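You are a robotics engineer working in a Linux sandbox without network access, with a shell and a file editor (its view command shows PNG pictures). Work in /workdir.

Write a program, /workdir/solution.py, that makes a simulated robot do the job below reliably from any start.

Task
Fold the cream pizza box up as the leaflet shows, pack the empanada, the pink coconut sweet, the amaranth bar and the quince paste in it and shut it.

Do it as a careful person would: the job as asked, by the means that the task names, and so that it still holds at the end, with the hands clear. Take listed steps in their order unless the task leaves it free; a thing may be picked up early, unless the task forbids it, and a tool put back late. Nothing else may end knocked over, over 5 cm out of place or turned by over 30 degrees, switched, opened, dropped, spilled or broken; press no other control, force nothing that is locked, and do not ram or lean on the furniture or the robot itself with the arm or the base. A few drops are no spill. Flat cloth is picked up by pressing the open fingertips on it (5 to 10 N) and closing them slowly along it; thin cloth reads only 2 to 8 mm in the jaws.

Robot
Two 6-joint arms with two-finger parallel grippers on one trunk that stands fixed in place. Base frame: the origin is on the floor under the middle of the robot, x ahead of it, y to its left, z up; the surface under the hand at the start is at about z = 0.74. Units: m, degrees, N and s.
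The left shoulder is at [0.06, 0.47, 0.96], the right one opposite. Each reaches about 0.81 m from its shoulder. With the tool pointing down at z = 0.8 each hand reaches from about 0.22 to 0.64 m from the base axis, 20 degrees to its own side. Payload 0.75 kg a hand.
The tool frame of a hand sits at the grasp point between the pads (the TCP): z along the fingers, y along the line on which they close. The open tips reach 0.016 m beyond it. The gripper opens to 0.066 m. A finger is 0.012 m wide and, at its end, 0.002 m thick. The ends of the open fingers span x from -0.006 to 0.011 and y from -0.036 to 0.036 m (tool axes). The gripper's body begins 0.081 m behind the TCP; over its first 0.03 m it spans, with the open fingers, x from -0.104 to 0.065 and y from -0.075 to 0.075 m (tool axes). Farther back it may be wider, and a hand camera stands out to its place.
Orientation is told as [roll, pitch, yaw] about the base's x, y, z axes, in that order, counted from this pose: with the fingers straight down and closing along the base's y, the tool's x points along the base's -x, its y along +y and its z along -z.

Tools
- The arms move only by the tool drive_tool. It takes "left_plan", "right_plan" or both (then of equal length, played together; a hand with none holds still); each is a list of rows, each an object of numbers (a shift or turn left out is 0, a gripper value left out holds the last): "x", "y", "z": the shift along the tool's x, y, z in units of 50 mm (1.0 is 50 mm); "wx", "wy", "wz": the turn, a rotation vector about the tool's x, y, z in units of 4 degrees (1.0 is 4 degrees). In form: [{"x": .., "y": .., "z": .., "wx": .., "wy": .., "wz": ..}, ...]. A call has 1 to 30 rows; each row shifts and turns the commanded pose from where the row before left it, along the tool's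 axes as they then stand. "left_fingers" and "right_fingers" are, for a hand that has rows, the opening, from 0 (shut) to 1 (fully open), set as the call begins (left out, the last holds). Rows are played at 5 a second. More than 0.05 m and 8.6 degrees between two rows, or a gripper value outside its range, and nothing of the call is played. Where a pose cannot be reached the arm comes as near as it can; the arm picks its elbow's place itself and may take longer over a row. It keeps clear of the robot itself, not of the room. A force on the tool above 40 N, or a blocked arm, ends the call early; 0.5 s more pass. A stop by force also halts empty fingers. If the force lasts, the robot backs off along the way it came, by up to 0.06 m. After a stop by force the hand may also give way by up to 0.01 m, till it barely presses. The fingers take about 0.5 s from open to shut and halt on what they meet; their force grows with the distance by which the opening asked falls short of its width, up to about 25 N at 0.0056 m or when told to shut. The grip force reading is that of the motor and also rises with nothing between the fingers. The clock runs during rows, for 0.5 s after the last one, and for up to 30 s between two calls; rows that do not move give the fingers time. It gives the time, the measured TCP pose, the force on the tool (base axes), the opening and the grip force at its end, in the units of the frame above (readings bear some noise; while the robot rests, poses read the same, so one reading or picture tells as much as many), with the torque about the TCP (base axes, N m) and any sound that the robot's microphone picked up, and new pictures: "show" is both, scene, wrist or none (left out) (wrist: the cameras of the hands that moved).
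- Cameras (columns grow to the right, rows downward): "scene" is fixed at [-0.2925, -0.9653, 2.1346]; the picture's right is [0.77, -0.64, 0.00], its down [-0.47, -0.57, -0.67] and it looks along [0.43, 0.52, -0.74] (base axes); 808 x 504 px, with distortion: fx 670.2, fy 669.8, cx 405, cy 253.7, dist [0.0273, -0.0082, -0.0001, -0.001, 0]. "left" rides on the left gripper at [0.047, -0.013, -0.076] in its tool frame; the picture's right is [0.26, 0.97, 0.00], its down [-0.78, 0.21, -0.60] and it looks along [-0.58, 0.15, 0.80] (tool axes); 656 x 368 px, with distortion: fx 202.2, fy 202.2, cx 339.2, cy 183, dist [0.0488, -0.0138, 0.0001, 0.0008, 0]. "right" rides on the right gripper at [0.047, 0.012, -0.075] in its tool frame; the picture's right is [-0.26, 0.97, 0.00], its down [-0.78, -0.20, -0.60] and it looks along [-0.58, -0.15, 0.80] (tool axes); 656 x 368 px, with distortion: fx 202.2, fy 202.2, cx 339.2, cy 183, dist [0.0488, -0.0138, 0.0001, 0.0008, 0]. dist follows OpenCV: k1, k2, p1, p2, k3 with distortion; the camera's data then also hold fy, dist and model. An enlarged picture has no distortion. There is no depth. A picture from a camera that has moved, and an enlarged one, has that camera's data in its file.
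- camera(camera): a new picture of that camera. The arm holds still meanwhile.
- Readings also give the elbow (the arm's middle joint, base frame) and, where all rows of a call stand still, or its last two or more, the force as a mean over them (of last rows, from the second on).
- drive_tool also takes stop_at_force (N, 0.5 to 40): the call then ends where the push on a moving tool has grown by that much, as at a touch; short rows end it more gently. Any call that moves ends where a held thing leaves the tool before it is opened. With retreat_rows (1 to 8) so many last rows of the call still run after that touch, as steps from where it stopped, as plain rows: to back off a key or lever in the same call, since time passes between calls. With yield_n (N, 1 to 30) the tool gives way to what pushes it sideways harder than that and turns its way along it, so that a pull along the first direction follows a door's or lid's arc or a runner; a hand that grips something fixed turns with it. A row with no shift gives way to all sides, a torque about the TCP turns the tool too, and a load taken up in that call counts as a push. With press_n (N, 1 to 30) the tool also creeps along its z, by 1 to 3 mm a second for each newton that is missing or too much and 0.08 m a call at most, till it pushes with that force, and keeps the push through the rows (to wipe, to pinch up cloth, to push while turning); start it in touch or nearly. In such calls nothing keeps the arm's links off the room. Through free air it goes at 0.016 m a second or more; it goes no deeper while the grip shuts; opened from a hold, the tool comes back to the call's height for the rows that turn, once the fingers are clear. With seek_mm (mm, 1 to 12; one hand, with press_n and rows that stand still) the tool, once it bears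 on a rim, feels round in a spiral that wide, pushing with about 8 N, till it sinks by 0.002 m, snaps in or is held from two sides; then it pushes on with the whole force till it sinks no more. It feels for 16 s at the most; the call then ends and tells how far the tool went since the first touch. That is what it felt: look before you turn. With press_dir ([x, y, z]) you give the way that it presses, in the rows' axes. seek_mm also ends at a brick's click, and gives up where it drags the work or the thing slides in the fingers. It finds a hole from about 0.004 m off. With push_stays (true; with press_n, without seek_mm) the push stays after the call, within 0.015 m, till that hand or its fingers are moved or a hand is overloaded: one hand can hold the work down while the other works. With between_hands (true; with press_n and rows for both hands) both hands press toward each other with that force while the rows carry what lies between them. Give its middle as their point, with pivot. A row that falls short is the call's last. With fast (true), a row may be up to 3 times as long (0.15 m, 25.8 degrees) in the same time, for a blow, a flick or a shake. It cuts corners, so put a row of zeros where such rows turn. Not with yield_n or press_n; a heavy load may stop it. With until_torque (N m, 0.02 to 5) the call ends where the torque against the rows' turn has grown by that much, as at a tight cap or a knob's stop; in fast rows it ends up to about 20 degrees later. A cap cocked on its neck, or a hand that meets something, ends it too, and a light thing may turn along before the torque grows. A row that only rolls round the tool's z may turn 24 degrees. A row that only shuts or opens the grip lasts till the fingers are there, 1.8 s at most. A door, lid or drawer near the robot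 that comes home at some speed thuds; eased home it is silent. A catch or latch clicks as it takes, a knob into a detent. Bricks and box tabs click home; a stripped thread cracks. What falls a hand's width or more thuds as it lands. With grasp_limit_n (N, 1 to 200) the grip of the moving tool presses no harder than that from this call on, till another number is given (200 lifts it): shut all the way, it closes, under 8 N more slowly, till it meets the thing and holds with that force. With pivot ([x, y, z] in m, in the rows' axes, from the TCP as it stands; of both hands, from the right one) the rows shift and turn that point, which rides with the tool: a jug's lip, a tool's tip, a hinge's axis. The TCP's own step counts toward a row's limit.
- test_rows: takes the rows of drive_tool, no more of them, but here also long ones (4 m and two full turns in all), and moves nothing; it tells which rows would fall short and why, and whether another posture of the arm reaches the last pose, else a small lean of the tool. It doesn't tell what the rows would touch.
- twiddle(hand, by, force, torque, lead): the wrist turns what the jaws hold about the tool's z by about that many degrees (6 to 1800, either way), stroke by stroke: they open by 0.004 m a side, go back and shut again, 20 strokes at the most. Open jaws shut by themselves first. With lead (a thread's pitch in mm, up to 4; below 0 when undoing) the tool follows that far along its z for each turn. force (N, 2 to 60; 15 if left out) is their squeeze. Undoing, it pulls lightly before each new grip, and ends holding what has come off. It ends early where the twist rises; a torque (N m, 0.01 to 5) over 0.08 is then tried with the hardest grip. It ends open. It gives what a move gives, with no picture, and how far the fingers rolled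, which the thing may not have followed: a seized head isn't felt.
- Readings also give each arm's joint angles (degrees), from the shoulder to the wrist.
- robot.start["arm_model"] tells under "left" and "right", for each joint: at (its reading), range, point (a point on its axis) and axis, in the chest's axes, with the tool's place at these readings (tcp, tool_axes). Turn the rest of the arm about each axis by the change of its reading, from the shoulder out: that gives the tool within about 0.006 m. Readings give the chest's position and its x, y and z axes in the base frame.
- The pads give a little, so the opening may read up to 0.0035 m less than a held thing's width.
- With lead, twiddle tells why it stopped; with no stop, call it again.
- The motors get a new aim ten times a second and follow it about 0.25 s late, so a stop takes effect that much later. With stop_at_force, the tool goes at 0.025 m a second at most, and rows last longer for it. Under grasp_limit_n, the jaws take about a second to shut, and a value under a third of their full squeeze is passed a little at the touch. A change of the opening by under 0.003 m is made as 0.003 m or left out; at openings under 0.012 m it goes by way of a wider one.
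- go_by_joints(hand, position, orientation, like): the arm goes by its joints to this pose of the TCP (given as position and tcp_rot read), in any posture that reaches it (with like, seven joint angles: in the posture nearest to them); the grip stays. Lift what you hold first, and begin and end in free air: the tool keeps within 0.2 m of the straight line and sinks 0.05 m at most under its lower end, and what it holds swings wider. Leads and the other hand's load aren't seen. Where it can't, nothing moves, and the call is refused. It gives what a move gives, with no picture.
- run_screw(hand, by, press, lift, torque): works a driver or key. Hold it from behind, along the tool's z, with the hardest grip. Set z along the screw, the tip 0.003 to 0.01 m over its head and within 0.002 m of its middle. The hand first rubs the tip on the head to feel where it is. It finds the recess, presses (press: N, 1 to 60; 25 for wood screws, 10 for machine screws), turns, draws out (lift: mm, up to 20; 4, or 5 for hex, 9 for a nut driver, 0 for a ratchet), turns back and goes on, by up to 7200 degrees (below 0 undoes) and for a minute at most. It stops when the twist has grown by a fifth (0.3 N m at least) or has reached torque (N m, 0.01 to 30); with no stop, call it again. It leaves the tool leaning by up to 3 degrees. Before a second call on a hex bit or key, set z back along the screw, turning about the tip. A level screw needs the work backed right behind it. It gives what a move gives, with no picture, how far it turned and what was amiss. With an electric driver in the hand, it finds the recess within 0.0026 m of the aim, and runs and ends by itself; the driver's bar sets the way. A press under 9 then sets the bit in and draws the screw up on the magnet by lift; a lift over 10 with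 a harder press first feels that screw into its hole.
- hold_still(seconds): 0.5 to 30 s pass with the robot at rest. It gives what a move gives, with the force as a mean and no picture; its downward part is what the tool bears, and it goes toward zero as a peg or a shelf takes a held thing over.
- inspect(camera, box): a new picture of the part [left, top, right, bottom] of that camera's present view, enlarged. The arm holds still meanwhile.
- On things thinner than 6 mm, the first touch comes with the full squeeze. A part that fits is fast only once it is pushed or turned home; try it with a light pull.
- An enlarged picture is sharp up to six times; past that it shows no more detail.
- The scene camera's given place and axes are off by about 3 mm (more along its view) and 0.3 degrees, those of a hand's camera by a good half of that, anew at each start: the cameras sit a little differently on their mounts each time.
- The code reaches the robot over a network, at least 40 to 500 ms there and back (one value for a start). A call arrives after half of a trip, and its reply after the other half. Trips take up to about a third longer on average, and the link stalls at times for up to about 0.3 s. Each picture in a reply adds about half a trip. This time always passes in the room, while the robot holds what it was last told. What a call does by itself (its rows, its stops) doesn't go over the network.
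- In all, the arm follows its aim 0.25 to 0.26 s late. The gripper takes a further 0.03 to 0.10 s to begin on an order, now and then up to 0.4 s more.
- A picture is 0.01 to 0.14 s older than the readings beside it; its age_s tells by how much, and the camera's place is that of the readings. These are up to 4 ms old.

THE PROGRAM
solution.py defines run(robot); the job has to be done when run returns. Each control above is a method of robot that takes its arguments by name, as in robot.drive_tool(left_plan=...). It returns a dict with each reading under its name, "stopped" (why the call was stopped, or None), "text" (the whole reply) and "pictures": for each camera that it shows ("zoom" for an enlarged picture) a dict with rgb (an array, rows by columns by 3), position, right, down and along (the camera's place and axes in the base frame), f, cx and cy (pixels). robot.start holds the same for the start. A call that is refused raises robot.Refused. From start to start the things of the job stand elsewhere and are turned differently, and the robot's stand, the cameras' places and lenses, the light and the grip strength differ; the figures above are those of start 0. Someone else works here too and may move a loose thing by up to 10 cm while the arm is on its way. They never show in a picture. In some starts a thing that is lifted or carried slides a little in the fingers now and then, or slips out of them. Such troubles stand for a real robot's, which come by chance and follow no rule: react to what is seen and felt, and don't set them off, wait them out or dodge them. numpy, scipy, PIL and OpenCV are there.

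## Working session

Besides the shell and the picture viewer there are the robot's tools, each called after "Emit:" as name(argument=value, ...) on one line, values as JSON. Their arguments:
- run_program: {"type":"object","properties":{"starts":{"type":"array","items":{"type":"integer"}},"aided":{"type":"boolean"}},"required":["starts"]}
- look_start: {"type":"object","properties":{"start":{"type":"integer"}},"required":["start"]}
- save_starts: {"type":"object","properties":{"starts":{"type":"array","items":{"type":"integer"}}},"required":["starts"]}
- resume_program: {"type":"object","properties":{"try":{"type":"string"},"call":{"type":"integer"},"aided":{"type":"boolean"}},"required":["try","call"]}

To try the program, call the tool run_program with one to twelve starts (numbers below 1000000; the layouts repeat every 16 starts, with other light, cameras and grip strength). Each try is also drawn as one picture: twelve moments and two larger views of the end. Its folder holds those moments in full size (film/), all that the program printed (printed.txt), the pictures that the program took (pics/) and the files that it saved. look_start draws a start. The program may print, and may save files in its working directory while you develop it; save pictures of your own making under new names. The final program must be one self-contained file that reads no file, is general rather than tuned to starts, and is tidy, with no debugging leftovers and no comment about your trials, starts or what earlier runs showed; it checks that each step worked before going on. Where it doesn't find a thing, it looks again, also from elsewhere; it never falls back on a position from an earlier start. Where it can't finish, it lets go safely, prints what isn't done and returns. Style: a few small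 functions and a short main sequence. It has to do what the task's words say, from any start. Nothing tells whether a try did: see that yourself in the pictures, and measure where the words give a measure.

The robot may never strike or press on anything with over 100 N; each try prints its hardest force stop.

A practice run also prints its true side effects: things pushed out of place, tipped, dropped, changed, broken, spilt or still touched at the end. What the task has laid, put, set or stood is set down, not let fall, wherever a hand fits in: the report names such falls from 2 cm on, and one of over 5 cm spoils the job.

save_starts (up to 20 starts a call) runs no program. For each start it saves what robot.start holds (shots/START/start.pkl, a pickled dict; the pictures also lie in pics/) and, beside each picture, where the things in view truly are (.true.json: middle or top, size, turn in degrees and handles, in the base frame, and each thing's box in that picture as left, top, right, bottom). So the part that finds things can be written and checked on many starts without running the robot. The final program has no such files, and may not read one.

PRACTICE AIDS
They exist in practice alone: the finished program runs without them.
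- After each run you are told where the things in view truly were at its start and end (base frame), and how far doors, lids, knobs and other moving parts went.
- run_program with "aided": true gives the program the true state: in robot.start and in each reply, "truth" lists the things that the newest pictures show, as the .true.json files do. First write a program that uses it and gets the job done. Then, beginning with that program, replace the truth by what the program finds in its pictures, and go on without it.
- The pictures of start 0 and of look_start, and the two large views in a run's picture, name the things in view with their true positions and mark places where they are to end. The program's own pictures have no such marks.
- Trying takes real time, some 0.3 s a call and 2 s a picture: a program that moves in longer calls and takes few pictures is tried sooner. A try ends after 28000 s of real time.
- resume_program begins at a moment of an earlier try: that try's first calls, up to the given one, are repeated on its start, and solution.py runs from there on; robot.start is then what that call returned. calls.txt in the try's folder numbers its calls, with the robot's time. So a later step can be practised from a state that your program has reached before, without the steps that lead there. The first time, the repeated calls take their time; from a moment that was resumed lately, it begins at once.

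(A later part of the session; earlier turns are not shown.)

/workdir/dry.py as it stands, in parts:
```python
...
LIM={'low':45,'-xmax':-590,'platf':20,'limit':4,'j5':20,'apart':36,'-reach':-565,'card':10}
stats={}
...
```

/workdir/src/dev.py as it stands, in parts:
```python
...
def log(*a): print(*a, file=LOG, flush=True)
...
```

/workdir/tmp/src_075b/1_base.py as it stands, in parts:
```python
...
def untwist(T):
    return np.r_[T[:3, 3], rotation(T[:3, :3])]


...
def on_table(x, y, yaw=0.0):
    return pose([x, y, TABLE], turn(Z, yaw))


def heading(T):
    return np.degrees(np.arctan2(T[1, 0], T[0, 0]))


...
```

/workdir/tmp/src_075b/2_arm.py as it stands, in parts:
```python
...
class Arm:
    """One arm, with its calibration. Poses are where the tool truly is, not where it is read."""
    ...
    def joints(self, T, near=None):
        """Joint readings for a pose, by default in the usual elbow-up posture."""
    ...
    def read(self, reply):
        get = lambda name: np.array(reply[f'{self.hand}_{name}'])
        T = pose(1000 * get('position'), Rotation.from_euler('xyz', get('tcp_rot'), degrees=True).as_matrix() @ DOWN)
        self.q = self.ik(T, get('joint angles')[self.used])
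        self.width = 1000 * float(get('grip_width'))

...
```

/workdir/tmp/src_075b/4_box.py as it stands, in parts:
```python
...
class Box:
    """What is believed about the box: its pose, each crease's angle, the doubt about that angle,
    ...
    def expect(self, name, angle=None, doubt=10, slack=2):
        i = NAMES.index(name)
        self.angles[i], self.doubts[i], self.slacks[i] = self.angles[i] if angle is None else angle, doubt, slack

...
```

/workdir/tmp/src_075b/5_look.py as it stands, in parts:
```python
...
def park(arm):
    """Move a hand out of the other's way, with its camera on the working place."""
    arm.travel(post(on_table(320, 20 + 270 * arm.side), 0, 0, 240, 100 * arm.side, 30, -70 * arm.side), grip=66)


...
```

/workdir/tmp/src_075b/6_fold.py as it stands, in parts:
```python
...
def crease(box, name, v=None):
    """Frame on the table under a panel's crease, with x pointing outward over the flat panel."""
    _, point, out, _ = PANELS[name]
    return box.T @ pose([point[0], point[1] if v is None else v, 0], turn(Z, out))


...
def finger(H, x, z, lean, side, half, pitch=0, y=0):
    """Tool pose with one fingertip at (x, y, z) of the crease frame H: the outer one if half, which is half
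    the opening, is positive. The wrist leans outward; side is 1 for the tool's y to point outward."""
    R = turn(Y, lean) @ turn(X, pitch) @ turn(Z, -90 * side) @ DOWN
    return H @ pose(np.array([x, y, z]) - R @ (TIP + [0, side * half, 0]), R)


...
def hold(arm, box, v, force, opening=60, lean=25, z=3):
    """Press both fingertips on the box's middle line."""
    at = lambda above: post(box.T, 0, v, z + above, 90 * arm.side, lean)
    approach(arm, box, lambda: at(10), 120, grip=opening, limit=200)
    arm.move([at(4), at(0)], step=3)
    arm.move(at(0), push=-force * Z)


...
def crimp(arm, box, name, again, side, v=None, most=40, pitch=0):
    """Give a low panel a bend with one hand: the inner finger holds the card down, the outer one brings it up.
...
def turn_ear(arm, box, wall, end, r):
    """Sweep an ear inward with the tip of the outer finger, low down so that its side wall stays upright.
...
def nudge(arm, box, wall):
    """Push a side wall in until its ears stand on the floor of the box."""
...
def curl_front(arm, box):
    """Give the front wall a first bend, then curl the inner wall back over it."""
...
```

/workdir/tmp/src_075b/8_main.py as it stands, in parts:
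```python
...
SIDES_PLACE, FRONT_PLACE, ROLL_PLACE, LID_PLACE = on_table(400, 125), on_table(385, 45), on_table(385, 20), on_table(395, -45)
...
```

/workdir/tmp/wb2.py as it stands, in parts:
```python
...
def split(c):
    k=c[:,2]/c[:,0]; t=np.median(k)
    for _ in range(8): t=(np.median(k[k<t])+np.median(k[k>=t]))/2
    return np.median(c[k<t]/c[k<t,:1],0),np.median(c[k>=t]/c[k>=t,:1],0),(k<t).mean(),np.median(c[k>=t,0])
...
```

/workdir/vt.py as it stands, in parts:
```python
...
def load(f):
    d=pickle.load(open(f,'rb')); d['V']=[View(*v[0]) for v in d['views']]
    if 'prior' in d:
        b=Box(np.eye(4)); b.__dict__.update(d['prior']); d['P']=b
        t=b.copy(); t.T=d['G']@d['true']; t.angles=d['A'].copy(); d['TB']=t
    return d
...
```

```bash
cd /workdir && sed -n '/MARK fold_sides/,$p' runs/077_start78/log.txt | head -20 | cut -c1-130; grep -E 'crimp:IW|hold' runs/077_start78/trace.txt | sed -n '/crimp:IW/,$p' | cut -c1-130 | head -52
```

```text
MARK fold_sides 459.1 [393. 127.] 2 SL78 FL-12 BL76 SR76 FR-6 BR78 55:09
41 crimp:IW BL66 BR66
42 crimp:IW  | OFF [-1 -1  0] IW+8
44 crimp:IW WT9 | OFF [-1 -1  0] WT-8 IW+12
45 crimp:IW  | OFF [-1  0  0] WT-8 IW+10
46 crimp:IW WT14 IW5 | OFF [-1 -1  0] WT-14 IW+15
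47 crimp:IW  | OFF [-1 -1  0] WT-14 IW+15
48 crimp:IW WT19 IW8 | OFF [-1 -1  0] WT-18 IW+19
49 turn_ear:left  | OFF [-1 -1  0] WT-18 IW+20
50 turn_ear:left SL84 FL-4 moved [20 15 15] | LOST 0.16 [-22  -6 -15] WT-18 IW+20 FL+22
51 turn_ear:left  moved [19 14 15] | OFF [  0 -43   0] WT-18 IW+20
52 turn_ear:left  moved [-1 42  0] | OFF [-1  0  0] WT-18 IW+19
53 turn_ear:left  | OFF [-1  0  0] WT-18 IW+19
54 turn_ear:left  moved [18 15 17] | OFF [ 3 25 -1] WT-18 IW+19
55 turn_ear:left  moved [ -2 -25   1] | OFF [0 0 0] WT-18 IW+19
56 turn_ear:left  | OFF [-1  0  0] WT-18 IW+19
MISHAP the right hand cannot reach there joints:163<move:239<turn_ear:964<bend:1402<fold_front_ears:1444 WT18 IW8 SL84 FL-4 BL65 S
57 find:FL  moved [15 17 19]
59 bring  moved [-8 -6  0]
60 bring  | OFF [0 0 0] WT-17 IW+17
 498.0 crimp:IW:732 r14 +[-1,-130,86.2] -[-1,-195,82.7] w65.9 g0 F[-5,-7,3] |F|9/12  
 500.0 crimp:IW:736 r3 +[-2,-130,14.7] -[-2,-196,11.6] w65.9 g0 F[2,2,4] |F|5/13  
 501.1 crimp:IW:894 r3 +[-2,-131,4.4] -[-2,-197,1.4] w65.9 g0 F[-4,-4,9] |F|11/11  
 502.0 crimp:IW:895 r1 +[-2,-131,4.3] -[-2,-196,1.3] w65.9 g0 F[5,6,21] |F|23/10  
 503.8 crimp:IW:898 r6 +[-2,-133,4.3] -[-2,-196,1.6] w63.2 g9 F[-8,-16,24] |F|29/11  
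 505.4 crimp:IW:898 r4 +[-2,-134,4.4] -[-2,-189,14.2] w56.2 g10 F[-4,-7,19] |F|21/12 WT7 IW7 
 506.8 crimp:IW:898 r4 +[-2,-134,4.8] -[-2,-179,23.6] w48.8 g0 F[-3,-4,17] |F|17/11 WT0 IW0 
 508.2 crimp:IW:898 r4 +[-2,-136,5.2] -[-2,-169,29.7] w41.3 g0 F[-6,-5,15] |F|17/11  
 510.8 crimp:IW:901 rW +[-2,-136,5.2] -[-3,-169,29.8] w41.3 g0 F[-5,-4,15] |F|17/11  
 512.4 crimp:IW:905 r5 +[-2,-136,4.5] -[-2,-189,25.3] w56.6 g0 F[6,5,10] |F|13/12  
 513.4 crimp:IW:906 r2 +[-2,-134,5.3] -[-2,-192,28.5] w62.8 g0 F[0,-1,-6] |F|6/14  
 514.9 crimp:IW:909 r5 +[-4,-125,50.2] -[-4,-186,73.7] w65.5 g0 F[1,-0,-7] |F|7/12  
 516.3 crimp:IW:911 r4 +[-4,-205,71.6] -[-4,-266,95.1] w65.5 g0 F[7,12,-5] |F|15/12  
 517.1 crimp:IW:743 r1 +[-5,-206,71.5] -[-5,-267,95.1] w65.5 g0 F[7,12,-4] |F|15/12  
 519.5 crimp:IW:732 r6 +[-1,-132,84.2] -[-1,-198,82.4] w65.5 g0 F[9,13,-5] |F|17/12  
 521.4 crimp:IW:736 r3 +[-2,-130,22.3] -[-2,-196,20.2] w65.5 g0 F[2,2,5] |F|6/12  
 522.8 crimp:IW:894 r4 +[-2,-131,4.5] -[-2,-196,2.7] w65.5 g0 F[-0,-2,5] |F|6/11  
 523.6 crimp:IW:895 r1 +[-2,-131,4.1] -[-2,-196,1.9] w65.1 g0 F[3,3,23] |F|23/10  
 525.4 crimp:IW:898 r6 +[-2,-131,4.1] -[-3,-191,2.1] w59.7 g9 F[-2,-5,20] |F|21/11  
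 527.3 crimp:IW:898 r4 +[-2,-131,4.4] -[-3,-189,15.0] w58.9 g9 F[-5,-10,19] |F|22/11 WT8 IW8 
 529.2 crimp:IW:898 r4 +[-2,-130,4.7] -[-3,-184,27.1] w57.7 g8 F[-7,-10,21] |F|24/11 WT16 IW15 
 530.9 crimp:IW:898 r4 +[-2,-137,4.9] -[-3,-178,35.4] w51.1 g8 F[-7,-7,22] |F|24/11 WT26 
 533.5 crimp:IW:901 rW +[-2,-138,4.9] -[-3,-178,35.2] w50.3 g9 F[-9,-11,22] |F|26/11 IW16 
 534.7 crimp:IW:905 r3 +[-2,-138,4.5] -[-2,-185,29.9] w53.8 g0 F[5,5,12] |F|14/12 WT9 IW1 
 535.9 crimp:IW:905 r3 +[-2,-138,4.4] -[-2,-190,22.3] w55.0 g0 F[5,3,10] |F|12/12  
 536.9 crimp:IW:906 r2 +[-3,-135,5.3] -[-3,-192,25.2] w60.8 g0 F[4,7,-6] |F|10/13  
 538.6 crimp:IW:909 r6 +[-5,-124,55.1] -[-5,-186,76.0] w65.9 g0 F[0,-0,-8] |F|8/12  
 540.0 crimp:IW:911 r4 +[-6,-203,71.9] -[-6,-266,92.8] w65.9 g0 F[8,11,-4] |F|14/13  
 540.8 crimp:IW:743 r1 +[-6,-204,72.3] -[-6,-267,93.3] w65.9 g0 F[8,12,-5] |F|15/11  
 543.2 crimp:IW:732 r6 +[-0,-129,84.6] -[-1,-195,82.7] w65.9 g0 F[-0,2,-6] |F|6/12  
 545.2 crimp:IW:736 r3 +[-2,-129,26.4] -[-2,-195,24.3] w65.9 g0 F[1,2,5] |F|6/12  
 546.6 crimp:IW:894 r4 +[-3,-131,4.4] -[-3,-197,2.9] w65.5 g0 F[-6,-6,9] |F|12/11  
 547.4 crimp:IW:895 r1 +[-3,-131,4.3] -[-3,-196,2.5] w65.1 g0 F[3,2,26] |F|26/9  
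 549.1 crimp:IW:898 r6 +[-3,-131,4.0] -[-3,-189,2.4] w58.9 g9 F[-7,-12,20] |F|24/11  
 551.0 crimp:IW:898 r4 +[-3,-130,4.5] -[-4,-187,15.5] w58.1 g8 F[-7,-11,20] |F|24/12 WT17 IW8 
 552.5 crimp:IW:898 r4 +[-3,-132,4.9] -[-4,-182,27.4] w55.4 g7 F[-10,-13,21] |F|27/10 WT26 IW15 
 554.1 crimp:IW:898 r4 +[-3,-137,4.7] -[-4,-176,35.5] w49.9 g8 F[-16,-20,24] |F|35/10 WT34 IW18 
 556.7 crimp:IW:901 rW +[-3,-137,4.7] -[-4,-176,35.6] w49.9 g8 F[-16,-18,24] |F|34/11  
 557.9 crimp:IW:905 r3 +[-2,-135,4.7] -[-2,-182,29.6] w52.6 g0 F[4,6,12] |F|14/12 WT14 IW5 
 559.1 crimp:IW:905 r3 +[-2,-135,4.5] -[-3,-187,21.7] w55.4 g0 F[7,7,8] |F|13/13  
 560.1 crimp:IW:906 r2 +[-3,-132,5.8] -[-3,-190,25.2] w61.2 g0 F[5,8,-6] |F|11/14  
 561.9 crimp:IW:909 r6 +[-6,-122,59.1] -[-6,-185,79.4] w65.9 g0 F[1,2,-6] |F|7/12  
 563.3 crimp:IW:911 r4 +[-7,-202,72.0] -[-7,-265,92.5] w65.9 g0 F[8,12,-4] |F|15/12  
 564.0 crimp:IW:743 r1 +[-7,-203,71.7] -[-7,-265,92.2] w65.9 g0 F[8,11,-5] |F|15/12  
 566.5 crimp:IW:732 r6 +[-1,-128,83.3] -[-1,-194,82.1] w65.9 g0 F[-3,-4,-3] |F|6/12  
 568.4 crimp:IW:736 r3 +[-1,-128,31.2] -[-1,-194,29.9] w65.9 g0 F[2,2,4] |F|6/11  
 570.0 crimp:IW:894 r5 +[-2,-128,4.5] -[-2,-194,3.1] w65.9 g0 F[-1,-0,6] |F|6/11  
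 570.8 crimp:IW:895 r1 +[-1,-128,4.1] -[-2,-194,2.5] w65.9 g0 F[3,5,17] |F|18/11  
 572.5 crimp:IW:898 r6 +[-2,-128,4.2] -[-2,-186,3.2] w58.1 g10 F[-2,-6,17] |F|18/12  
 574.0 crimp:IW:898 r4 +[-1,-130,4.2] -[-2,-184,14.9] w54.6 g7 F[-7,-10,16] |F|20/11 WT24 IW11 
 575.4 crimp:IW:898 r4 +[-1,-134,4.9] -[-2,-180,25.2] w50.3 g4 F[-8,-12,18] |F|23/11 WT32 IW16 
 577.4 crimp:IW:898 r4 +[-1,-137,5.2] -[-2,-174,33.5] w46.4 g8 F[-14,-18,21] |F|31/11 WT40 IW21 
```

```bash
cd /workdir && for r in runs/07[57]_start*; do echo "$(basename $r) $(grep -E 'crimp:IW:(89[78]|899|900) ' $r/trace.txt | sed -E 's/.*\+\[[-0-9]+,([-0-9]+),.*\|F\|([0-9]+)\/([0-9]+) *(.*)/\1:\2\/\3 \4;/' | awk '{n++; if(n%5==4||n%5==0) printf "%s ", $0}' | sed -E 's/(SL|SR|FL|FR|BL|BR)-?[0-9]+ //g; s/ +/ /g; s/ ;/;/g')"; done | cut -c1-200
```

```text
075_start64 -133:39/11 WT12 IW34; -139:7/2 WT0 IW12; -140:32/0 WT9 IW45 box398,59,3; -140:28/1; 
075_start65 -136:33/11 WT12 IW32; -138:31/11 WT8 IW36; -129:26/12 WT6 IW61; -130:26/11 WT4 IW63; 
075_start66 -133:27/15 WT11 IW36; -133:28/15 WT9 IW38; -130:33/13 WT6 IW62; -130:22/14 WT3 IW65; 
075_start67 -136:38/14 WT11 IW34; -137:30/14 WT8 IW37; -131:34/13 WT5 IW61; -131:29/13 WT3 IW63; 
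075_start68 -137:38/11 WT9 IW35; -137:37/12 WT6 IW39; -132:34/11 WT5 IW59; -132:32/12 WT3 IW62; 
075_start69 -134:36/11 WT13 IW33; -136:34/11 WT9 IW36; -132:22/11 WT5 IW58; -131:23/11 WT4 IW60; 
075_start70 -134:32/12 WT11 IW35; -136:32/12 WT9 IW38; -133:36/11 WT6 IW58; -133:28/12 WT3 IW62; 
075_start71 -134:37/14 WT10 IW37; -134:34/14 WT8 IW39; -130:32/12 WT6 IW61; -131:26/12 WT4 IW64; 
075_start72 -134:38/11 WT10 IW38; -134:24/13 WT7 IW41; -132:35/13 WT4 IW63; -132:32/12 WT3 IW65; 
075_start73 -134:36/14 WT12 IW35; -134:32/14 WT8 IW38; -132:33/13 WT5 IW61; -132:32/13 WT3 IW63; 
075_start74 -132:29/13 WT10 IW37; -133:25/13 WT8 IW39; -130:32/12 WT5 IW62; -130:32/13 WT2 IW65; 
075_start75 -132:28/13 WT12 IW36; -132:24/13 WT9 IW39; -129:36/11 WT4 IW65; -129:29/12 WT2 IW66; 
077_start76 -139:28/11 WT10 IW34; -129:18/10; 
077_start77 -139:28/15 WT10 IW33; -131:22/13; 
077_start78 -136:17/11; -131:21/11; -131:24/11; -130:24/12 WT17 IW8; -130:20/11 WT24 IW11; -134:23/11 WT32 IW16; 
077_start79 -138:30/10 WT9 IW36; -129:24/12; 
077_start80 -138:21/11 WT9 IW36; -129:18/12; 
077_start81 -139:21/8 WT8 IW35; -131:19/10; 
077_start82 -137:22/12 IW30; -129:16/12; -135:21/15 WT6 IW26; -138:25/15 WT10 IW35; 
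077_start83 -139:31/11 WT8 IW36; -131:21/11; 
077_start84 -139:27/14 WT10 IW34; -130:23/12; 
077_start85 -138:19/11; -130:23/12; -130:20/12; -134:19/12 WT6 IW22; 
```

```bash
cd /workdir && cat > tmp/iw.py <<'E'
"""iw.py RUNS: the squeeze steps of each crimp of a panel"""
import re,glob,sys
P=sys.argv[1]
for r in sorted(sum([glob.glob('/workdir/runs/%s_start*'%a) for a in sys.argv[2:]],[])):
    L=[l for l in open(r+'/trace.txt') if 'crimp:'+P in l and not re.search(r' [lr]J ',l)]
    out=[]; st={'WT':0,'IW':0}; cur=None
    for l in L:
        for k,v in re.findall(r'(WT|IW)(-?\d+)',l.split('|F|')[1]): st[k]=int(v)
        m=re.search(r' [lr](\w+) \+\[(\S+)\] -\[(\S+)\] w([\d.]+) g(\d+) .*\|F\|(\d+)/(\d+)',l); n=m[1]; a=[float(x) for x in m[2].split(',')]; b=[float(x) for x in m[3].split(',')]
        if n=='6' and b[2]<12 and a[2]<7 and int(m[6])>12: cur=['%d/%d z%.1f'%(-a[1]-100,-b[1]-100,b[2])]; out.append(cur); mx=0
        elif cur is not None and n=='W': cur.append('>%d,%d F%d'%(st['WT'],st['IW'],mx)); cur=None
        elif cur is not None: cur.append('%d%s'%(-a[1]-100,'!' if int(m[5])<2 else '')); mx=max(mx,int(m[6]))
    print(r.split('/')[-1].replace('_start','.'),' | '.join(' '.join(c) for c in out))
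E
python3 tmp/iw.py IW 074 075 077 | cut -c1-190
```

```text
074.24 34/91 z1.9 34 34 34 >8,38 F36 | 29/88 z3.2 29 29 29 >2,67 F32
074.48 33/94 z1.4 33 33 32 >8,40 F38 | 30/87 z2.7 30 33 33 >4,62 F37
074.52 31/90 z1.3 31 31 31 >8,41 F34 | 29/87 z2.6 29 31 31 >4,63 F32
074.54 35/95 z1.0 34 34 34 >10,35 F34 | 32/88 z2.0 31 31 31 >5,58 F32 | 29/86 z2.4 30 31 31 >4,64 F31
074.55 32/92 z2.1 32 32 32 >7,42 F35 | 29/86 z3.1 28 29 29 >2,70 F29
074.57 33/95 z2.1 33 33 33 >8,40 F37 | 31/87 z2.8 31 31 31 >2,65 F34
074.58 31/93 z1.7 31 31 31 >8,42 F35 | 29/87 z2.6 29 29 29 >2,69 F33
074.61 33/95 z1.7 34 33 32! >0,6 F27 | 32/90 z2.5 32 31 31 >7,47 F31 | 28/85 z3.3 28 28 28 >7,67 F26
074.63 34/90 z1.9 34 34 38 >6,39 F33 | 30/87 z3.1 29 32 32 >2,65 F34
075.64 34/90 z1.9 33 33 33 >0,12 F39 | 30/89 z3.0 30 30 40 >9,45 F32 | 27/86 z3.6 27 28
075.65 35/92 z1.2 35 35 36 >8,36 F33 | 30/89 z2.1 29 29 29 >4,63 F26
075.66 33/93 z1.8 33 32 33 >9,38 F30 | 29/87 z2.5 29 29 30 >3,65 F33
075.67 34/90 z1.4 34 35 36 >8,37 F38 | 30/88 z2.7 30 30 31 >3,63 F34
075.68 33/90 z1.3 33 36 37 >6,39 F38 | 29/87 z2.3 29 30 32 >3,62 F34
075.69 34/91 z0.7 34 34 34 >9,36 F36 | 29/88 z1.8 29 32 32 >4,60 F29
075.70 34/90 z0.9 33 33 34 >9,38 F32 | 30/88 z2.0 30 31 33 >3,62 F36
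075.71 33/91 z2.0 34 34 34 >8,39 F37 | 29/87 z3.4 29 30 30 >4,64 F32
075.72 33/90 z1.7 32 32 34 >7,41 F38 | 30/87 z3.0 29 30 32 >3,65 F35
075.73 34/91 z1.6 34 34 34 >8,38 F36 | 30/87 z2.7 29 30 32 >3,63 F33
075.74 33/92 z1.3 32 32 32 >8,39 F29 | 30/87 z2.4 30 30 30 >2,65 F32
075.75 32/94 z1.6 31 31 32 >9,39 F29 | 31/87 z2.4 30 30 29 >2,66 F36
077.76 33/90 z1.5 33 39 39 >8,36 F28 | 29/88 z2.0 32 36 39 >6,55 F31
077.77 35/90 z2.0 35 39 39 >8,36 F28 | 31/88 z3.1 31 36 37 >6,54 F29
077.78 33/96 z1.6 34 34! 36! >0,0 F21 | 31/91 z2.1 31 30 37 >26,16 F24 | 31/89 z2.4 30 32 37 >34,18 F35 | 28/86 z3.2 30 34 37 >40,21 F31
077.79 33/93 z1.6 35 39 38 >7,38 F30 | 29/87 z2.8 31 34 38 >4,56 F33
077.80 34/91 z2.1 34 38 38 >7,38 F28 | 29/87 z2.9 30 35 38 >7,53 F33
077.81 35/93 z1.2 36 39 39 >6,37 F24 | 31/88 z2.1 34 36 39 >9,50 F30
077.82 33/90 z1.8 33 38 37 >11,33 F25 | 29/89 z2.4 32 38 30! 28! 27! 28! | 28/87 z2.3 35 38 39 >8,52 F32
077.83 34/93 z1.8 34 39 39 >7,38 F31 | 31/88 z2.8 31 34 39 >6,54 F29
077.84 34/91 z1.5 34 39 39 >8,36 F27 | 30/88 z2.9 30 36 39 >5,54 F30
077.85 34/93 z0.5 35 39! 38! >0,0 F19 | 30/90 z2.1 30 37 37 >12,31 F26 | 30/89 z1.8 34 38 38 >7,49 F29
```

```bash
cd /workdir && grep -E 'crimp:IW' runs/077_start82/trace.txt | sed -n '15,36p' | cut -c1-130; sed -n '/MARK fold_sides/,/MISHAP/p' runs/077_start82/log.txt | cut -c1-120; echo; grep -E 'roll_front|hold:' runs/077_start79/trace.txt | awk '/roll_front/{f=1} f||1' | sed -n '/roll_front/,$p' | cut -c1-150 | head -40;  grep -B4 -m1 roll_front runs/077_start79/trace.txt | cut -c1-130
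```

```text
 449.3 crimp:IW:732 r6 +[-1,-129,85.4] -[-1,-195,83.7] w66.1 g0 F[8,10,-5] |F|14/13  
 451.6 crimp:IW:736 r3 +[1,-129,24.8] -[0,-195,23.2] w66.1 g0 F[2,2,4] |F|5/12  
 453.0 crimp:IW:894 r4 +[0,-128,5.8] -[0,-194,3.7] w66.1 g0 F[1,2,4] |F|5/13  
 453.8 crimp:IW:895 r1 +[-0,-128,4.5] -[-1,-194,2.1] w66.1 g0 F[4,5,16] |F|17/11  
 455.7 crimp:IW:898 r6 +[-1,-129,4.3] -[-2,-189,2.4] w59.8 g9 F[-0,-4,16] |F|16/12  
 457.5 crimp:IW:898 r4 +[-1,-132,4.6] -[-2,-187,15.5] w56.3 g9 F[-6,-8,19] |F|21/11 WT6 IW23 
 459.8 crimp:IW:898 r4 +[-1,-138,4.3] -[-2,-183,25.3] w49.7 g11 F[-11,-12,23] |F|28/9 WT9 IW32 
 518.8 crimp:IW:732 r14 +[-2,-130,83.5] -[-2,-196,81.8] w66.1 g0 F[-7,-11,3] |F|13/17  
 520.9 crimp:IW:736 r3 +[-0,-128,26.3] -[-0,-194,24.7] w66.1 g0 F[2,3,5] |F|6/15  
 522.3 crimp:IW:894 r4 +[0,-127,6.3] -[0,-194,4.2] w66.1 g0 F[2,3,4] |F|5/16  
 523.2 crimp:IW:895 r1 +[-0,-128,4.5] -[-1,-194,2.4] w66.1 g0 F[4,6,18] |F|20/14  
 525.0 crimp:IW:898 r6 +[-0,-128,4.1] -[-2,-187,2.3] w59.2 g9 F[-0,-2,18] |F|19/15  
 526.4 crimp:IW:898 r4 +[-1,-135,4.8] -[-2,-185,14.6] w51.8 g6 F[-5,-10,18] |F|21/15 WT6 IW26 
 527.9 crimp:IW:898 r4 +[-1,-138,4.9] -[-2,-181,24.7] w47.9 g4 F[-10,-12,19] |F|25/15 WT10 IW35 
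 529.5 crimp:IW:898 r4 +[-0,-139,5.2] -[-2,-175,33.1] w45.5 g5 F[-15,-18,22] |F|32/14 WT9 IW51 
 532.1 crimp:IW:901 rW +[-0,-139,5.1] -[-1,-174,33.3] w45.5 g4 F[-14,-17,22] |F|31/16 WT8 IW52 
 533.4 crimp:IW:905 r3 +[-0,-138,4.5] -[-0,-183,29.4] w51.8 g0 F[6,5,11] |F|13/16 WT1 IW25 box396,56,1 
 534.6 crimp:IW:905 r3 +[-1,-138,4.3] -[-1,-190,22.0] w54.6 g0 F[7,4,10] |F|13/17  
 535.7 crimp:IW:906 r2 +[-3,-133,6.3] -[-3,-190,26.1] w60.5 g0 F[2,2,-5] |F|6/17  
 537.5 crimp:IW:909 r6 +[-6,-122,58.9] -[-5,-184,79.3] w65.8 g0 F[-0,-1,-6] |F|6/16  
 539.0 crimp:IW:911 r4 +[-7,-202,73.7] -[-7,-264,93.9] w65.8 g0 F[8,12,-4] |F|15/16  
 539.8 crimp:IW:743 r1 +[-8,-203,74.0] -[-8,-266,94.3] w65.8 g0 F[8,12,-4] |F|15/15  
MARK fold_sides 387.0 [414. 140.] 1 SL77 FL-8 BL76 SR75 FR-14 BR78 53:33
32 crimp:IW BL66 BR65
33 crimp:IW IW12
MISHAP the right hand cannot reach there joints:163<move:239<crimp:898<bend:1402<fold_front_ears:1442 WT9 IW33 SL77 FL-8

 879.0 roll_front:732 r16 +[-3,-119,122.8] -[-3,-176,89.9] w65.9 g0 F[-7,-7,2] |F|10/18  
 882.6 roll_front:736 r2 +[-4,-118,74.9] -[-4,-175,41.9] w65.9 g0 F[2,2,4] |F|5/17  
 886.0 roll_front:1030 r11 +[-2,-82,35.0] -[-2,-139,2.2] w65.9 g1 F[-8,-7,5] |F|12/18  
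 890.4 roll_front:1031 r17 +[-0,-36,79.6] -[-1,-93,46.2] w65.9 g1 F[-9,-12,-0] |F|15/19 FW84 SL80 FL88 SR82 FR88 
 901.3 roll_front:1032 rW +[-0,-34,81.0] -[-0,-91,47.4] w65.9 g0 F[-5,-6,-1] |F|8/19 FW87 
 905.0 roll_front:1033 r13 +[51,-65,67.1] -[51,-114,23.2] w65.9 g0 F[-8,-4,4] |F|10/18 FW50 FL79 FR81 
 907.2 roll_front:1034 r6 +[53,-41,86.4] -[53,-90,41.5] w65.9 g0 F[-9,-9,2] |F|13/19 FW88 SL78 FL89 SR81 FR89 
 908.5 roll_front:1039 r4 +[53,-55,77.4] -[53,-88,47.3] w44.6 g1 F[5,2,-0] |F|5/5 FW91 FL92 FR92 box387,29,2 stopped in row 2 (left hand): the force 
 990.9 hold:732 l1 +[-34,5,107.7] -[31,3,107.5] w65.5 g0 F[0,-0,-7] |F|7/3  
 992.9 hold:732 l4 +[-15,44,106.3] -[9,43,106.3] w24.1 g0 F[10,-11,-3] |F|15/2  
 996.8 hold:736 l4 +[-14,46,16.5] -[10,45,16.6] w24.1 g0 F[3,-2,4] |F|6/2  
 998.5 hold:805 l4 +[-14,44,6.1] -[10,44,6.2] w24.1 g0 F[-6,6,5] |F|10/2  
 999.6 hold:806 l1 +[-14,44,5.3] -[10,44,5.4] w24.1 g0 F[-0,-1,17] |F|17/1  
1003.8 roll_front:732 r16 +[-5,-98,122.3] -[-5,-153,90.4] w64.1 g0 F[-8,-8,3] |F|12/19  
1006.9 roll_front:736 r1 +[-4,-99,104.7] -[-5,-154,72.5] w64.1 g0 F[2,2,4] |F|5/19  
1010.1 roll_front:1030 r11 +[-3,-64,64.2] -[-3,-119,32.2] w64.1 g0 F[-10,-8,3] |F|13/18  
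1014.5 roll_front:1031 r17 +[1,-35,83.9] -[1,-91,51.0] w64.4 g1 F[-10,-11,3] |F|15/19 FW87 FL89 
1025.4 roll_front:1032 rW +[1,-33,84.0] -[1,-88,51.0] w64.4 g0 F[-4,-6,2] |F|8/20 FW90 
1029.0 roll_front:1033 r13 +[50,-66,65.2] -[50,-114,22.5] w64.1 g0 F[-11,-5,4] |F|13/20 FW51 FL79 
1031.2 roll_front:1034 r6 +[52,-42,83.3] -[51,-90,39.5] w64.4 g1 F[-10,-9,0] |F|14/20 FW89 FL89 SR80 
1032.5 roll_front:1039 r4 +[52,-55,74.9] -[51,-88,44.7] w45.0 g1 F[6,1,-1] |F|6/5 FW91 FL93 stopped in row 2 (left hand): the force 
1114.6 hold:732 l1 +[-33,6,108.4] -[32,2,107.8] w65.9 g0 F[0,1,-6] |F|6/2  
1116.7 hold:732 l4 +[-13,42,107.8] -[11,42,107.8] w24.1 g0 F[10,-11,-3] |F|15/3  
1120.7 hold:736 l4 +[-13,44,18.3] -[11,44,18.3] w24.1 g0 F[3,-3,3] |F|5/3  
1122.5 hold:805 l4 +[-14,44,6.1] -[10,43,6.1] w24.1 g0 F[-7,6,5] |F|10/2  
1123.6 hold:806 l1 +[-14,44,5.5] -[11,44,5.5] w24.1 g0 F[4,-6,16] |F|17/2  
1127.8 roll_front:732 r16 +[-3,-98,121.7] -[-4,-154,89.7] w64.4 g0 F[-9,-8,3] |F|12/16  
1130.9 roll_front:736 r1 +[-3,-98,104.8] -[-3,-154,72.8] w64.4 g0 F[1,1,4] |F|5/18  
1134.1 roll_front:1030 r11 +[-4,-63,64.2] -[-4,-119,31.9] w64.4 g0 F[-8,-8,4] |F|12/18  
1138.4 roll_front:1031 r17 +[2,-34,83.8] -[2,-90,50.8] w64.8 g1 F[-10,-11,2] |F|15/18 FW87 FL89 
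1149.3 roll_front:1032 rW +[2,-33,84.1] -[1,-88,51.0] w64.8 g1 F[-3,-6,2] |F|7/19 FW89 
1152.9 roll_front:1033 r13 +[50,-66,65.9] -[50,-114,23.1] w64.4 g0 F[-10,-6,4] |F|13/18 FW51 FL79 
1155.1 roll_front:1034 r6 +[52,-41,84.0] -[52,-89,40.0] w65.2 g2 F[-11,-10,1] |F|15/18 FW89 FL90 
1156.8 roll_front:1039 r4 +[52,-57,65.6] -[52,-93,41.1] w44.3 g0 F[-10,-10,3] |F|15/18 FW83 FL88 
1159.0 roll_front:1039 r6 +[52,-53,54.4] -[51,-93,40.8] w41.8 g2 F[-10,-9,7] |F|16/18 FW88 WT2 IW96 SL80 FL94 
1161.0 roll_front:1039 r5 +[50,-60,34.9] -[49,-96,29.5] w36.7 g2 F[-10,-8,6] |F|14/18 FW90 WT9 IW123 SL84 FL90 SR84 
1162.5 roll_front:1039 r3 +[50,-62,31.3] -[49,-95,29.7] w33.1 g2 F[-10,-9,11] |F|18/19 WT16 
1164.0 roll_front:1039 r3 +[49,-65,22.5] -[49,-93,22.2] w28.1 g3 F[-9,-7,10] |F|15/19 WT26 IW126 SL86 SR86 
1165.4 roll_front:1039 r2 +[48,-70,16.3] -[48,-94,16.1] w23.4 g3 F[15,21,3] |F|26/17 WT38 
1166.8 roll_front:1039 r2 +[47,-72,18.0] -[48,-91,18.1] w19.8 g2 F[-2,1,-1] |F|3/17 WT42 IW124 box384,22,2 
 867.6 hold:732 l14 +[-14,41,106.1] -[10,40,106.0] w24.1 g0 F[-9,9,1] |F|13/5  
 872.0 hold:736 l4 +[-15,41,15.3] -[9,40,15.4] w24.1 g0 F[1,-1,4] |F|4/4  
 873.7 hold:805 l4 +[-16,39,5.6] -[8,39,5.4] w24.1 g0 F[-8,8,6] |F|13/4  
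 874.9 hold:806 l1 +[-15,39,5.5] -[9,39,5.6] w24.5 g1 F[2,-3,16] |F|16/4  
 879.0 roll_front:732 r16 +[-3,-119,122.8] -[-3,-176,89.9] w65.9 g0 F[-7,-7,2] |F|10/18  
```

```bash
cd /workdir && cat > tmp/d4.py <<'E'
__name__='x'
exec(open('/workdir/dry.py').read())
LIM['-reach']=-500; LIM['limit']=30
left,right=Arm(Stub,'left'),Arm(Stub,'right'); left.other,right.other=right,left
print(right.low,right.high)
for P in ((385,45,0),(393,51,0),(377,45,0),(372,45,0)):
  for pitch in (12,17):
    box=Box(on_table(*P)); BOX[:]=[box]
    for n,a in {'left side':78,'right side':78,'left back ear':68,'right back ear':68}.items(): box.expect(n,a)
    park(right); hold(left,box,42,15); out=[]
    for f in [lambda:crimp(right,box,'inner wall',0,-1,most=38,pitch=pitch)]*2+[lambda:turn_ear(right,box,'left',135,42),lambda:turn_ear(right,box,'right',135,42),lambda:nudge(right,box,'left'),lambda:curl_front(right,box)][:4*(pitch==12)]:
        stats.clear(); m={}
        try: f()
        except Mishap as e: m['X']=1
        for d in stats.values():
            for k,(x,_) in d.items(): m[k]=min(m.get(k,9e9),round(x))
        out.append(' '.join('%s=%d'%kv for kv in m.items() if kv[0][0]!='l'))
    print(P,pitch,' | '.join(out))
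E
timeout 550 python3 tmp/d4.py 2>&1 | cut -c1-330; python3 - <<'E'
import pickle,glob,numpy as np
import sys; sys.argv=['x']
exec(open('/workdir/vt.py').read())
for r,n in (('077_start82',32),('077_start82',34),('075_start64',42),('075_start64',46)):
    d=pickle.load(open(glob.glob('/workdir/runs/%s/data/%03d_*'%(r,n))[0],'rb')); print(r,d['prior']['T'][:2,3].round(),round(heading(d['prior']['T']),1))
E
grep '^cal right' runs/077_start82/log.txt
```

```text
[-175. -104.    2. -175. -105. -175.] [175.  70. 178. 175. 126. 175.]
(385, 45, 0) 12 r limit=8 r -reach=-568 r low=42 | r limit=7 r -reach=-572 r low=40 | r limit=28 | r -reach=-519 r limit=21 |  | r -reach=-504 r limit=27
(385, 45, 0) 17 r limit=11 r -reach=-557 r low=40 r card=9 | r limit=10 r -reach=-561 r low=38 r card=8
(393, 51, 0) 12 r limit=6 r -reach=-578 r low=42 | r limit=4 r -reach=-581 r low=40 | r limit=26 | r -reach=-529 r limit=19 |  | r -reach=-514 r limit=25
(393, 51, 0) 17 r limit=8 r -reach=-566 r low=40 r card=9 | r limit=7 r -reach=-570 r low=38 r card=8
(377, 45, 0) 12 r limit=9 r -reach=-564 r low=42 | r limit=8 r -reach=-568 r low=40 | r limit=28 | r -reach=-514 r limit=22 |  | r limit=27
(377, 45, 0) 17 r limit=12 r -reach=-554 r low=40 r card=9 | r limit=11 r -reach=-557 r low=38 r card=8
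(372, 45, 0) 12 r limit=10 r -reach=-562 r low=42 | r limit=9 r -reach=-566 r low=40 | r limit=29 | r -reach=-510 r limit=22 |  | r limit=28
(372, 45, 0) 17 r limit=12 r -reach=-551 r low=40 r card=9 | r limit=11 r -reach=-555 r low=38 r card=8
077_start82 [388.  49.] -1.7
077_start82 [389.  49.] -1.5
075_start64 [390.  44.] 0.2
075_start64 [390.  57.] 2.1
cal right [-2.   0.  -0.1  2.8  1.5 -0.4] [-0.7 -0.4  1.1 -0.1  0.1  0.1] [ -9.5 -10.4  -1. ]
```

```bash
cd /workdir && cat > tmp/d5.py <<'E'
__name__='x'
exec(open('/workdir/dry.py').read())
import os
class S: pass
for r in sorted(glob.glob('/workdir/runs/07[57]_start*')):
    d=pickle.load(open(sorted(glob.glob(r+'/data/*_cal.pkl'))[-1],'rb')); S.start=d['start']
    t=[l for l in open(r+'/log.txt') if l.startswith('MARK fold_sides')][0].split()[2]
    m=pickle.load(open(glob.glob('/workdir/tmp/marks/%.1f_*'%float(t))[0],'rb'))
    a=Arm.__new__(Arm); a.__dict__.update(m['arms'][1])
    H=crease(Box(FRONT_PLACE),'inner wall'); out=[]
    for pitch,roll in ((12,37),(12,33),(17,37)):
        try: out.append(a.joints(finger(H,-12,3+1.2+1.2,-roll,-1,-26,pitch))[1].round(1))
        except Mishap: out.append('X')
    print(r[-11:],S.start['chest position'],a.pivots[1].round(),a.high[1],untwist(a.base).round(1)[:3],a.offsets.round(1),*out)
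E
python3 tmp/d5.py 2>&1 | cut -c1-200
```

```text
075_start64 [-0.0, -0.0002, 0.96] [  60. -470.  960.] 70.0 [-12.8  -2.9   0.5] [-0.2  0.6 -0.7 -0.7  0.5 -0.9] 63.7 59.8 60.9
075_start65 [-0.0001, -0.0002, 0.96] [  60. -470.  960.] 70.0 [9.9 3.6 2.1] [-0.9 -0.1  0.1  3.6  2.4 -0.6] 60.7 57.3 58.6
075_start66 [0.0, -0.0, 0.9599] [  60. -470.  960.] 70.0 [-16.8  -1.6   2.3] [-1.9 -0.1 -0.2  2.8  1.6 -0.2] 65.8 61.6 62.8
075_start67 [0.0001, -0.0002, 0.9599] [  60. -470.  960.] 70.0 [18.8  0.2  1.5] [ 0.3  0.6  0.1 -0.4  0.6  1.8] 60.1 56.7 58.0
075_start68 [-0.0001, -0.0001, 0.9598] [  60. -470.  960.] 70.0 [ 7.2  2.6 -0. ] [ 0.8  0.3 -0.1 -2.3  1.7 -2. ] 60.0 56.5 57.8
075_start69 [0.0001, -0.0, 0.9601] [  60. -470.  960.] 70.0 [ 2.8 -0.1  0.9] [-0.1 -0.1  0.7 -1.4  2.8 -1.7] 61.0 57.5 58.7
075_start70 [-0.0, 0.0001, 0.9601] [  60. -470.  960.] 70.0 [16.1  5.2  2.8] [ 0.2 -0.4 -0.1  1.7  2.6  1. ] 59.2 55.9 57.3
075_start71 [-0.0001, 0.0, 0.96] [  60. -470.  960.] 70.0 [-0.2 -0.6  2. ] [-0.5 -0.  -0.3  1.4  0.8 -2.3] 61.7 58.1 59.4
075_start72 [-0.0002, -0.0, 0.9601] [  60. -470.  960.] 70.0 [-20.8  -1.8   2.2] [-0.5  0.1 -0.3  0.2 -2.1  4.1] 64.6 60.6 61.8
075_start73 [0.0001, -0.0, 0.9602] [  60. -470.  960.] 70.0 [0.6 0.9 0.8] [ 0.5 -0.1  0.5 -0.9 -1.8 -2. ] 61.4 57.9 59.1
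075_start74 [0.0001, 0.0002, 0.9601] [  60. -470.  960.] 70.0 [ 5.3 -1.5  1.6] [-1.3  0.3 -0.1  3.7  0.3 -1.4] 62.3 58.6 59.9
075_start75 [0.0001, -0.0002, 0.9601] [  60. -470.  960.] 70.0 [7.1 3.  0.2] [ 0.4 -0.4  0.2  0.4 -1.3 -3. ] 60.0 56.6 57.9
077_start76 [0.0001, -0.0001, 0.9599] [  60. -470.  960.] 70.0 [25.2  5.1  1.5] [ 1.   0.1  0.2 -0.7  1.3 -0.1] 58.2 55.0 56.4
077_start77 [-0.0001, -0.0001, 0.9601] [  60. -470.  960.] 70.0 [-0.2  5.2  3.8] [-0.4  0.2 -0.4  3.  -1.8  4.6] 61.3 57.8 59.0
077_start78 [0.0, 0.0001, 0.96] [  60. -470.  960.] 70.0 [13.4  2.7  2.2] [-1.1  0.3  0.5  2.7 -0.5  0.4] 61.6 58.1 59.3
077_start79 [-0.0001, 0.0001, 0.96] [  60. -470.  960.] 70.0 [-5.5  1.5  0.7] [ 0.4  0.3 -0.5 -2.8 -0.1 -0. ] 61.7 58.1 59.3
077_start80 [-0.0002, 0.0002, 0.96] [  60. -470.  960.] 70.0 [-12.1  -2.6  -0.4] [-0.3  0.6 -0.8 -0.6  0.5 -0.9] 63.6 59.7 60.8
077_start81 [0.0001, -0.0002, 0.9599] [  60. -470.  960.] 70.0 [5.6 3.9 1.5] [-1.2 -0.2  0.1  3.6  2.4 -0.6] 61.2 57.7 59.0
077_start82 [0.0001, 0.0001, 0.9599] [  60. -470.  960.] 70.0 [-16.9  -0.2   3.1] [-2.   0.  -0.1  2.8  1.5 -0.4] 66.1 62.0 63.1
077_start83 [-0.0, 0.0001, 0.96] [  60. -470.  960.] 70.0 [21.5  0.1  1.2] [ 0.3  0.6  0.2 -0.4  0.6  2. ] 60.0 56.5 57.8
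077_start84 [0.0001, 0.0, 0.96] [  60. -470.  960.] 70.0 [6.2 0.  0.2] [ 0.9  0.2 -0.1 -2.3  1.7 -2. ] 59.9 56.4 57.7
077_start85 [-0.0001, 0.0001, 0.9601] [  60. -470.  960.] 70.0 [3.9 0.8 1.7] [-0.1  0.1  0.7 -1.5  2.7 -1.7] 61.0 57.5 58.8
```

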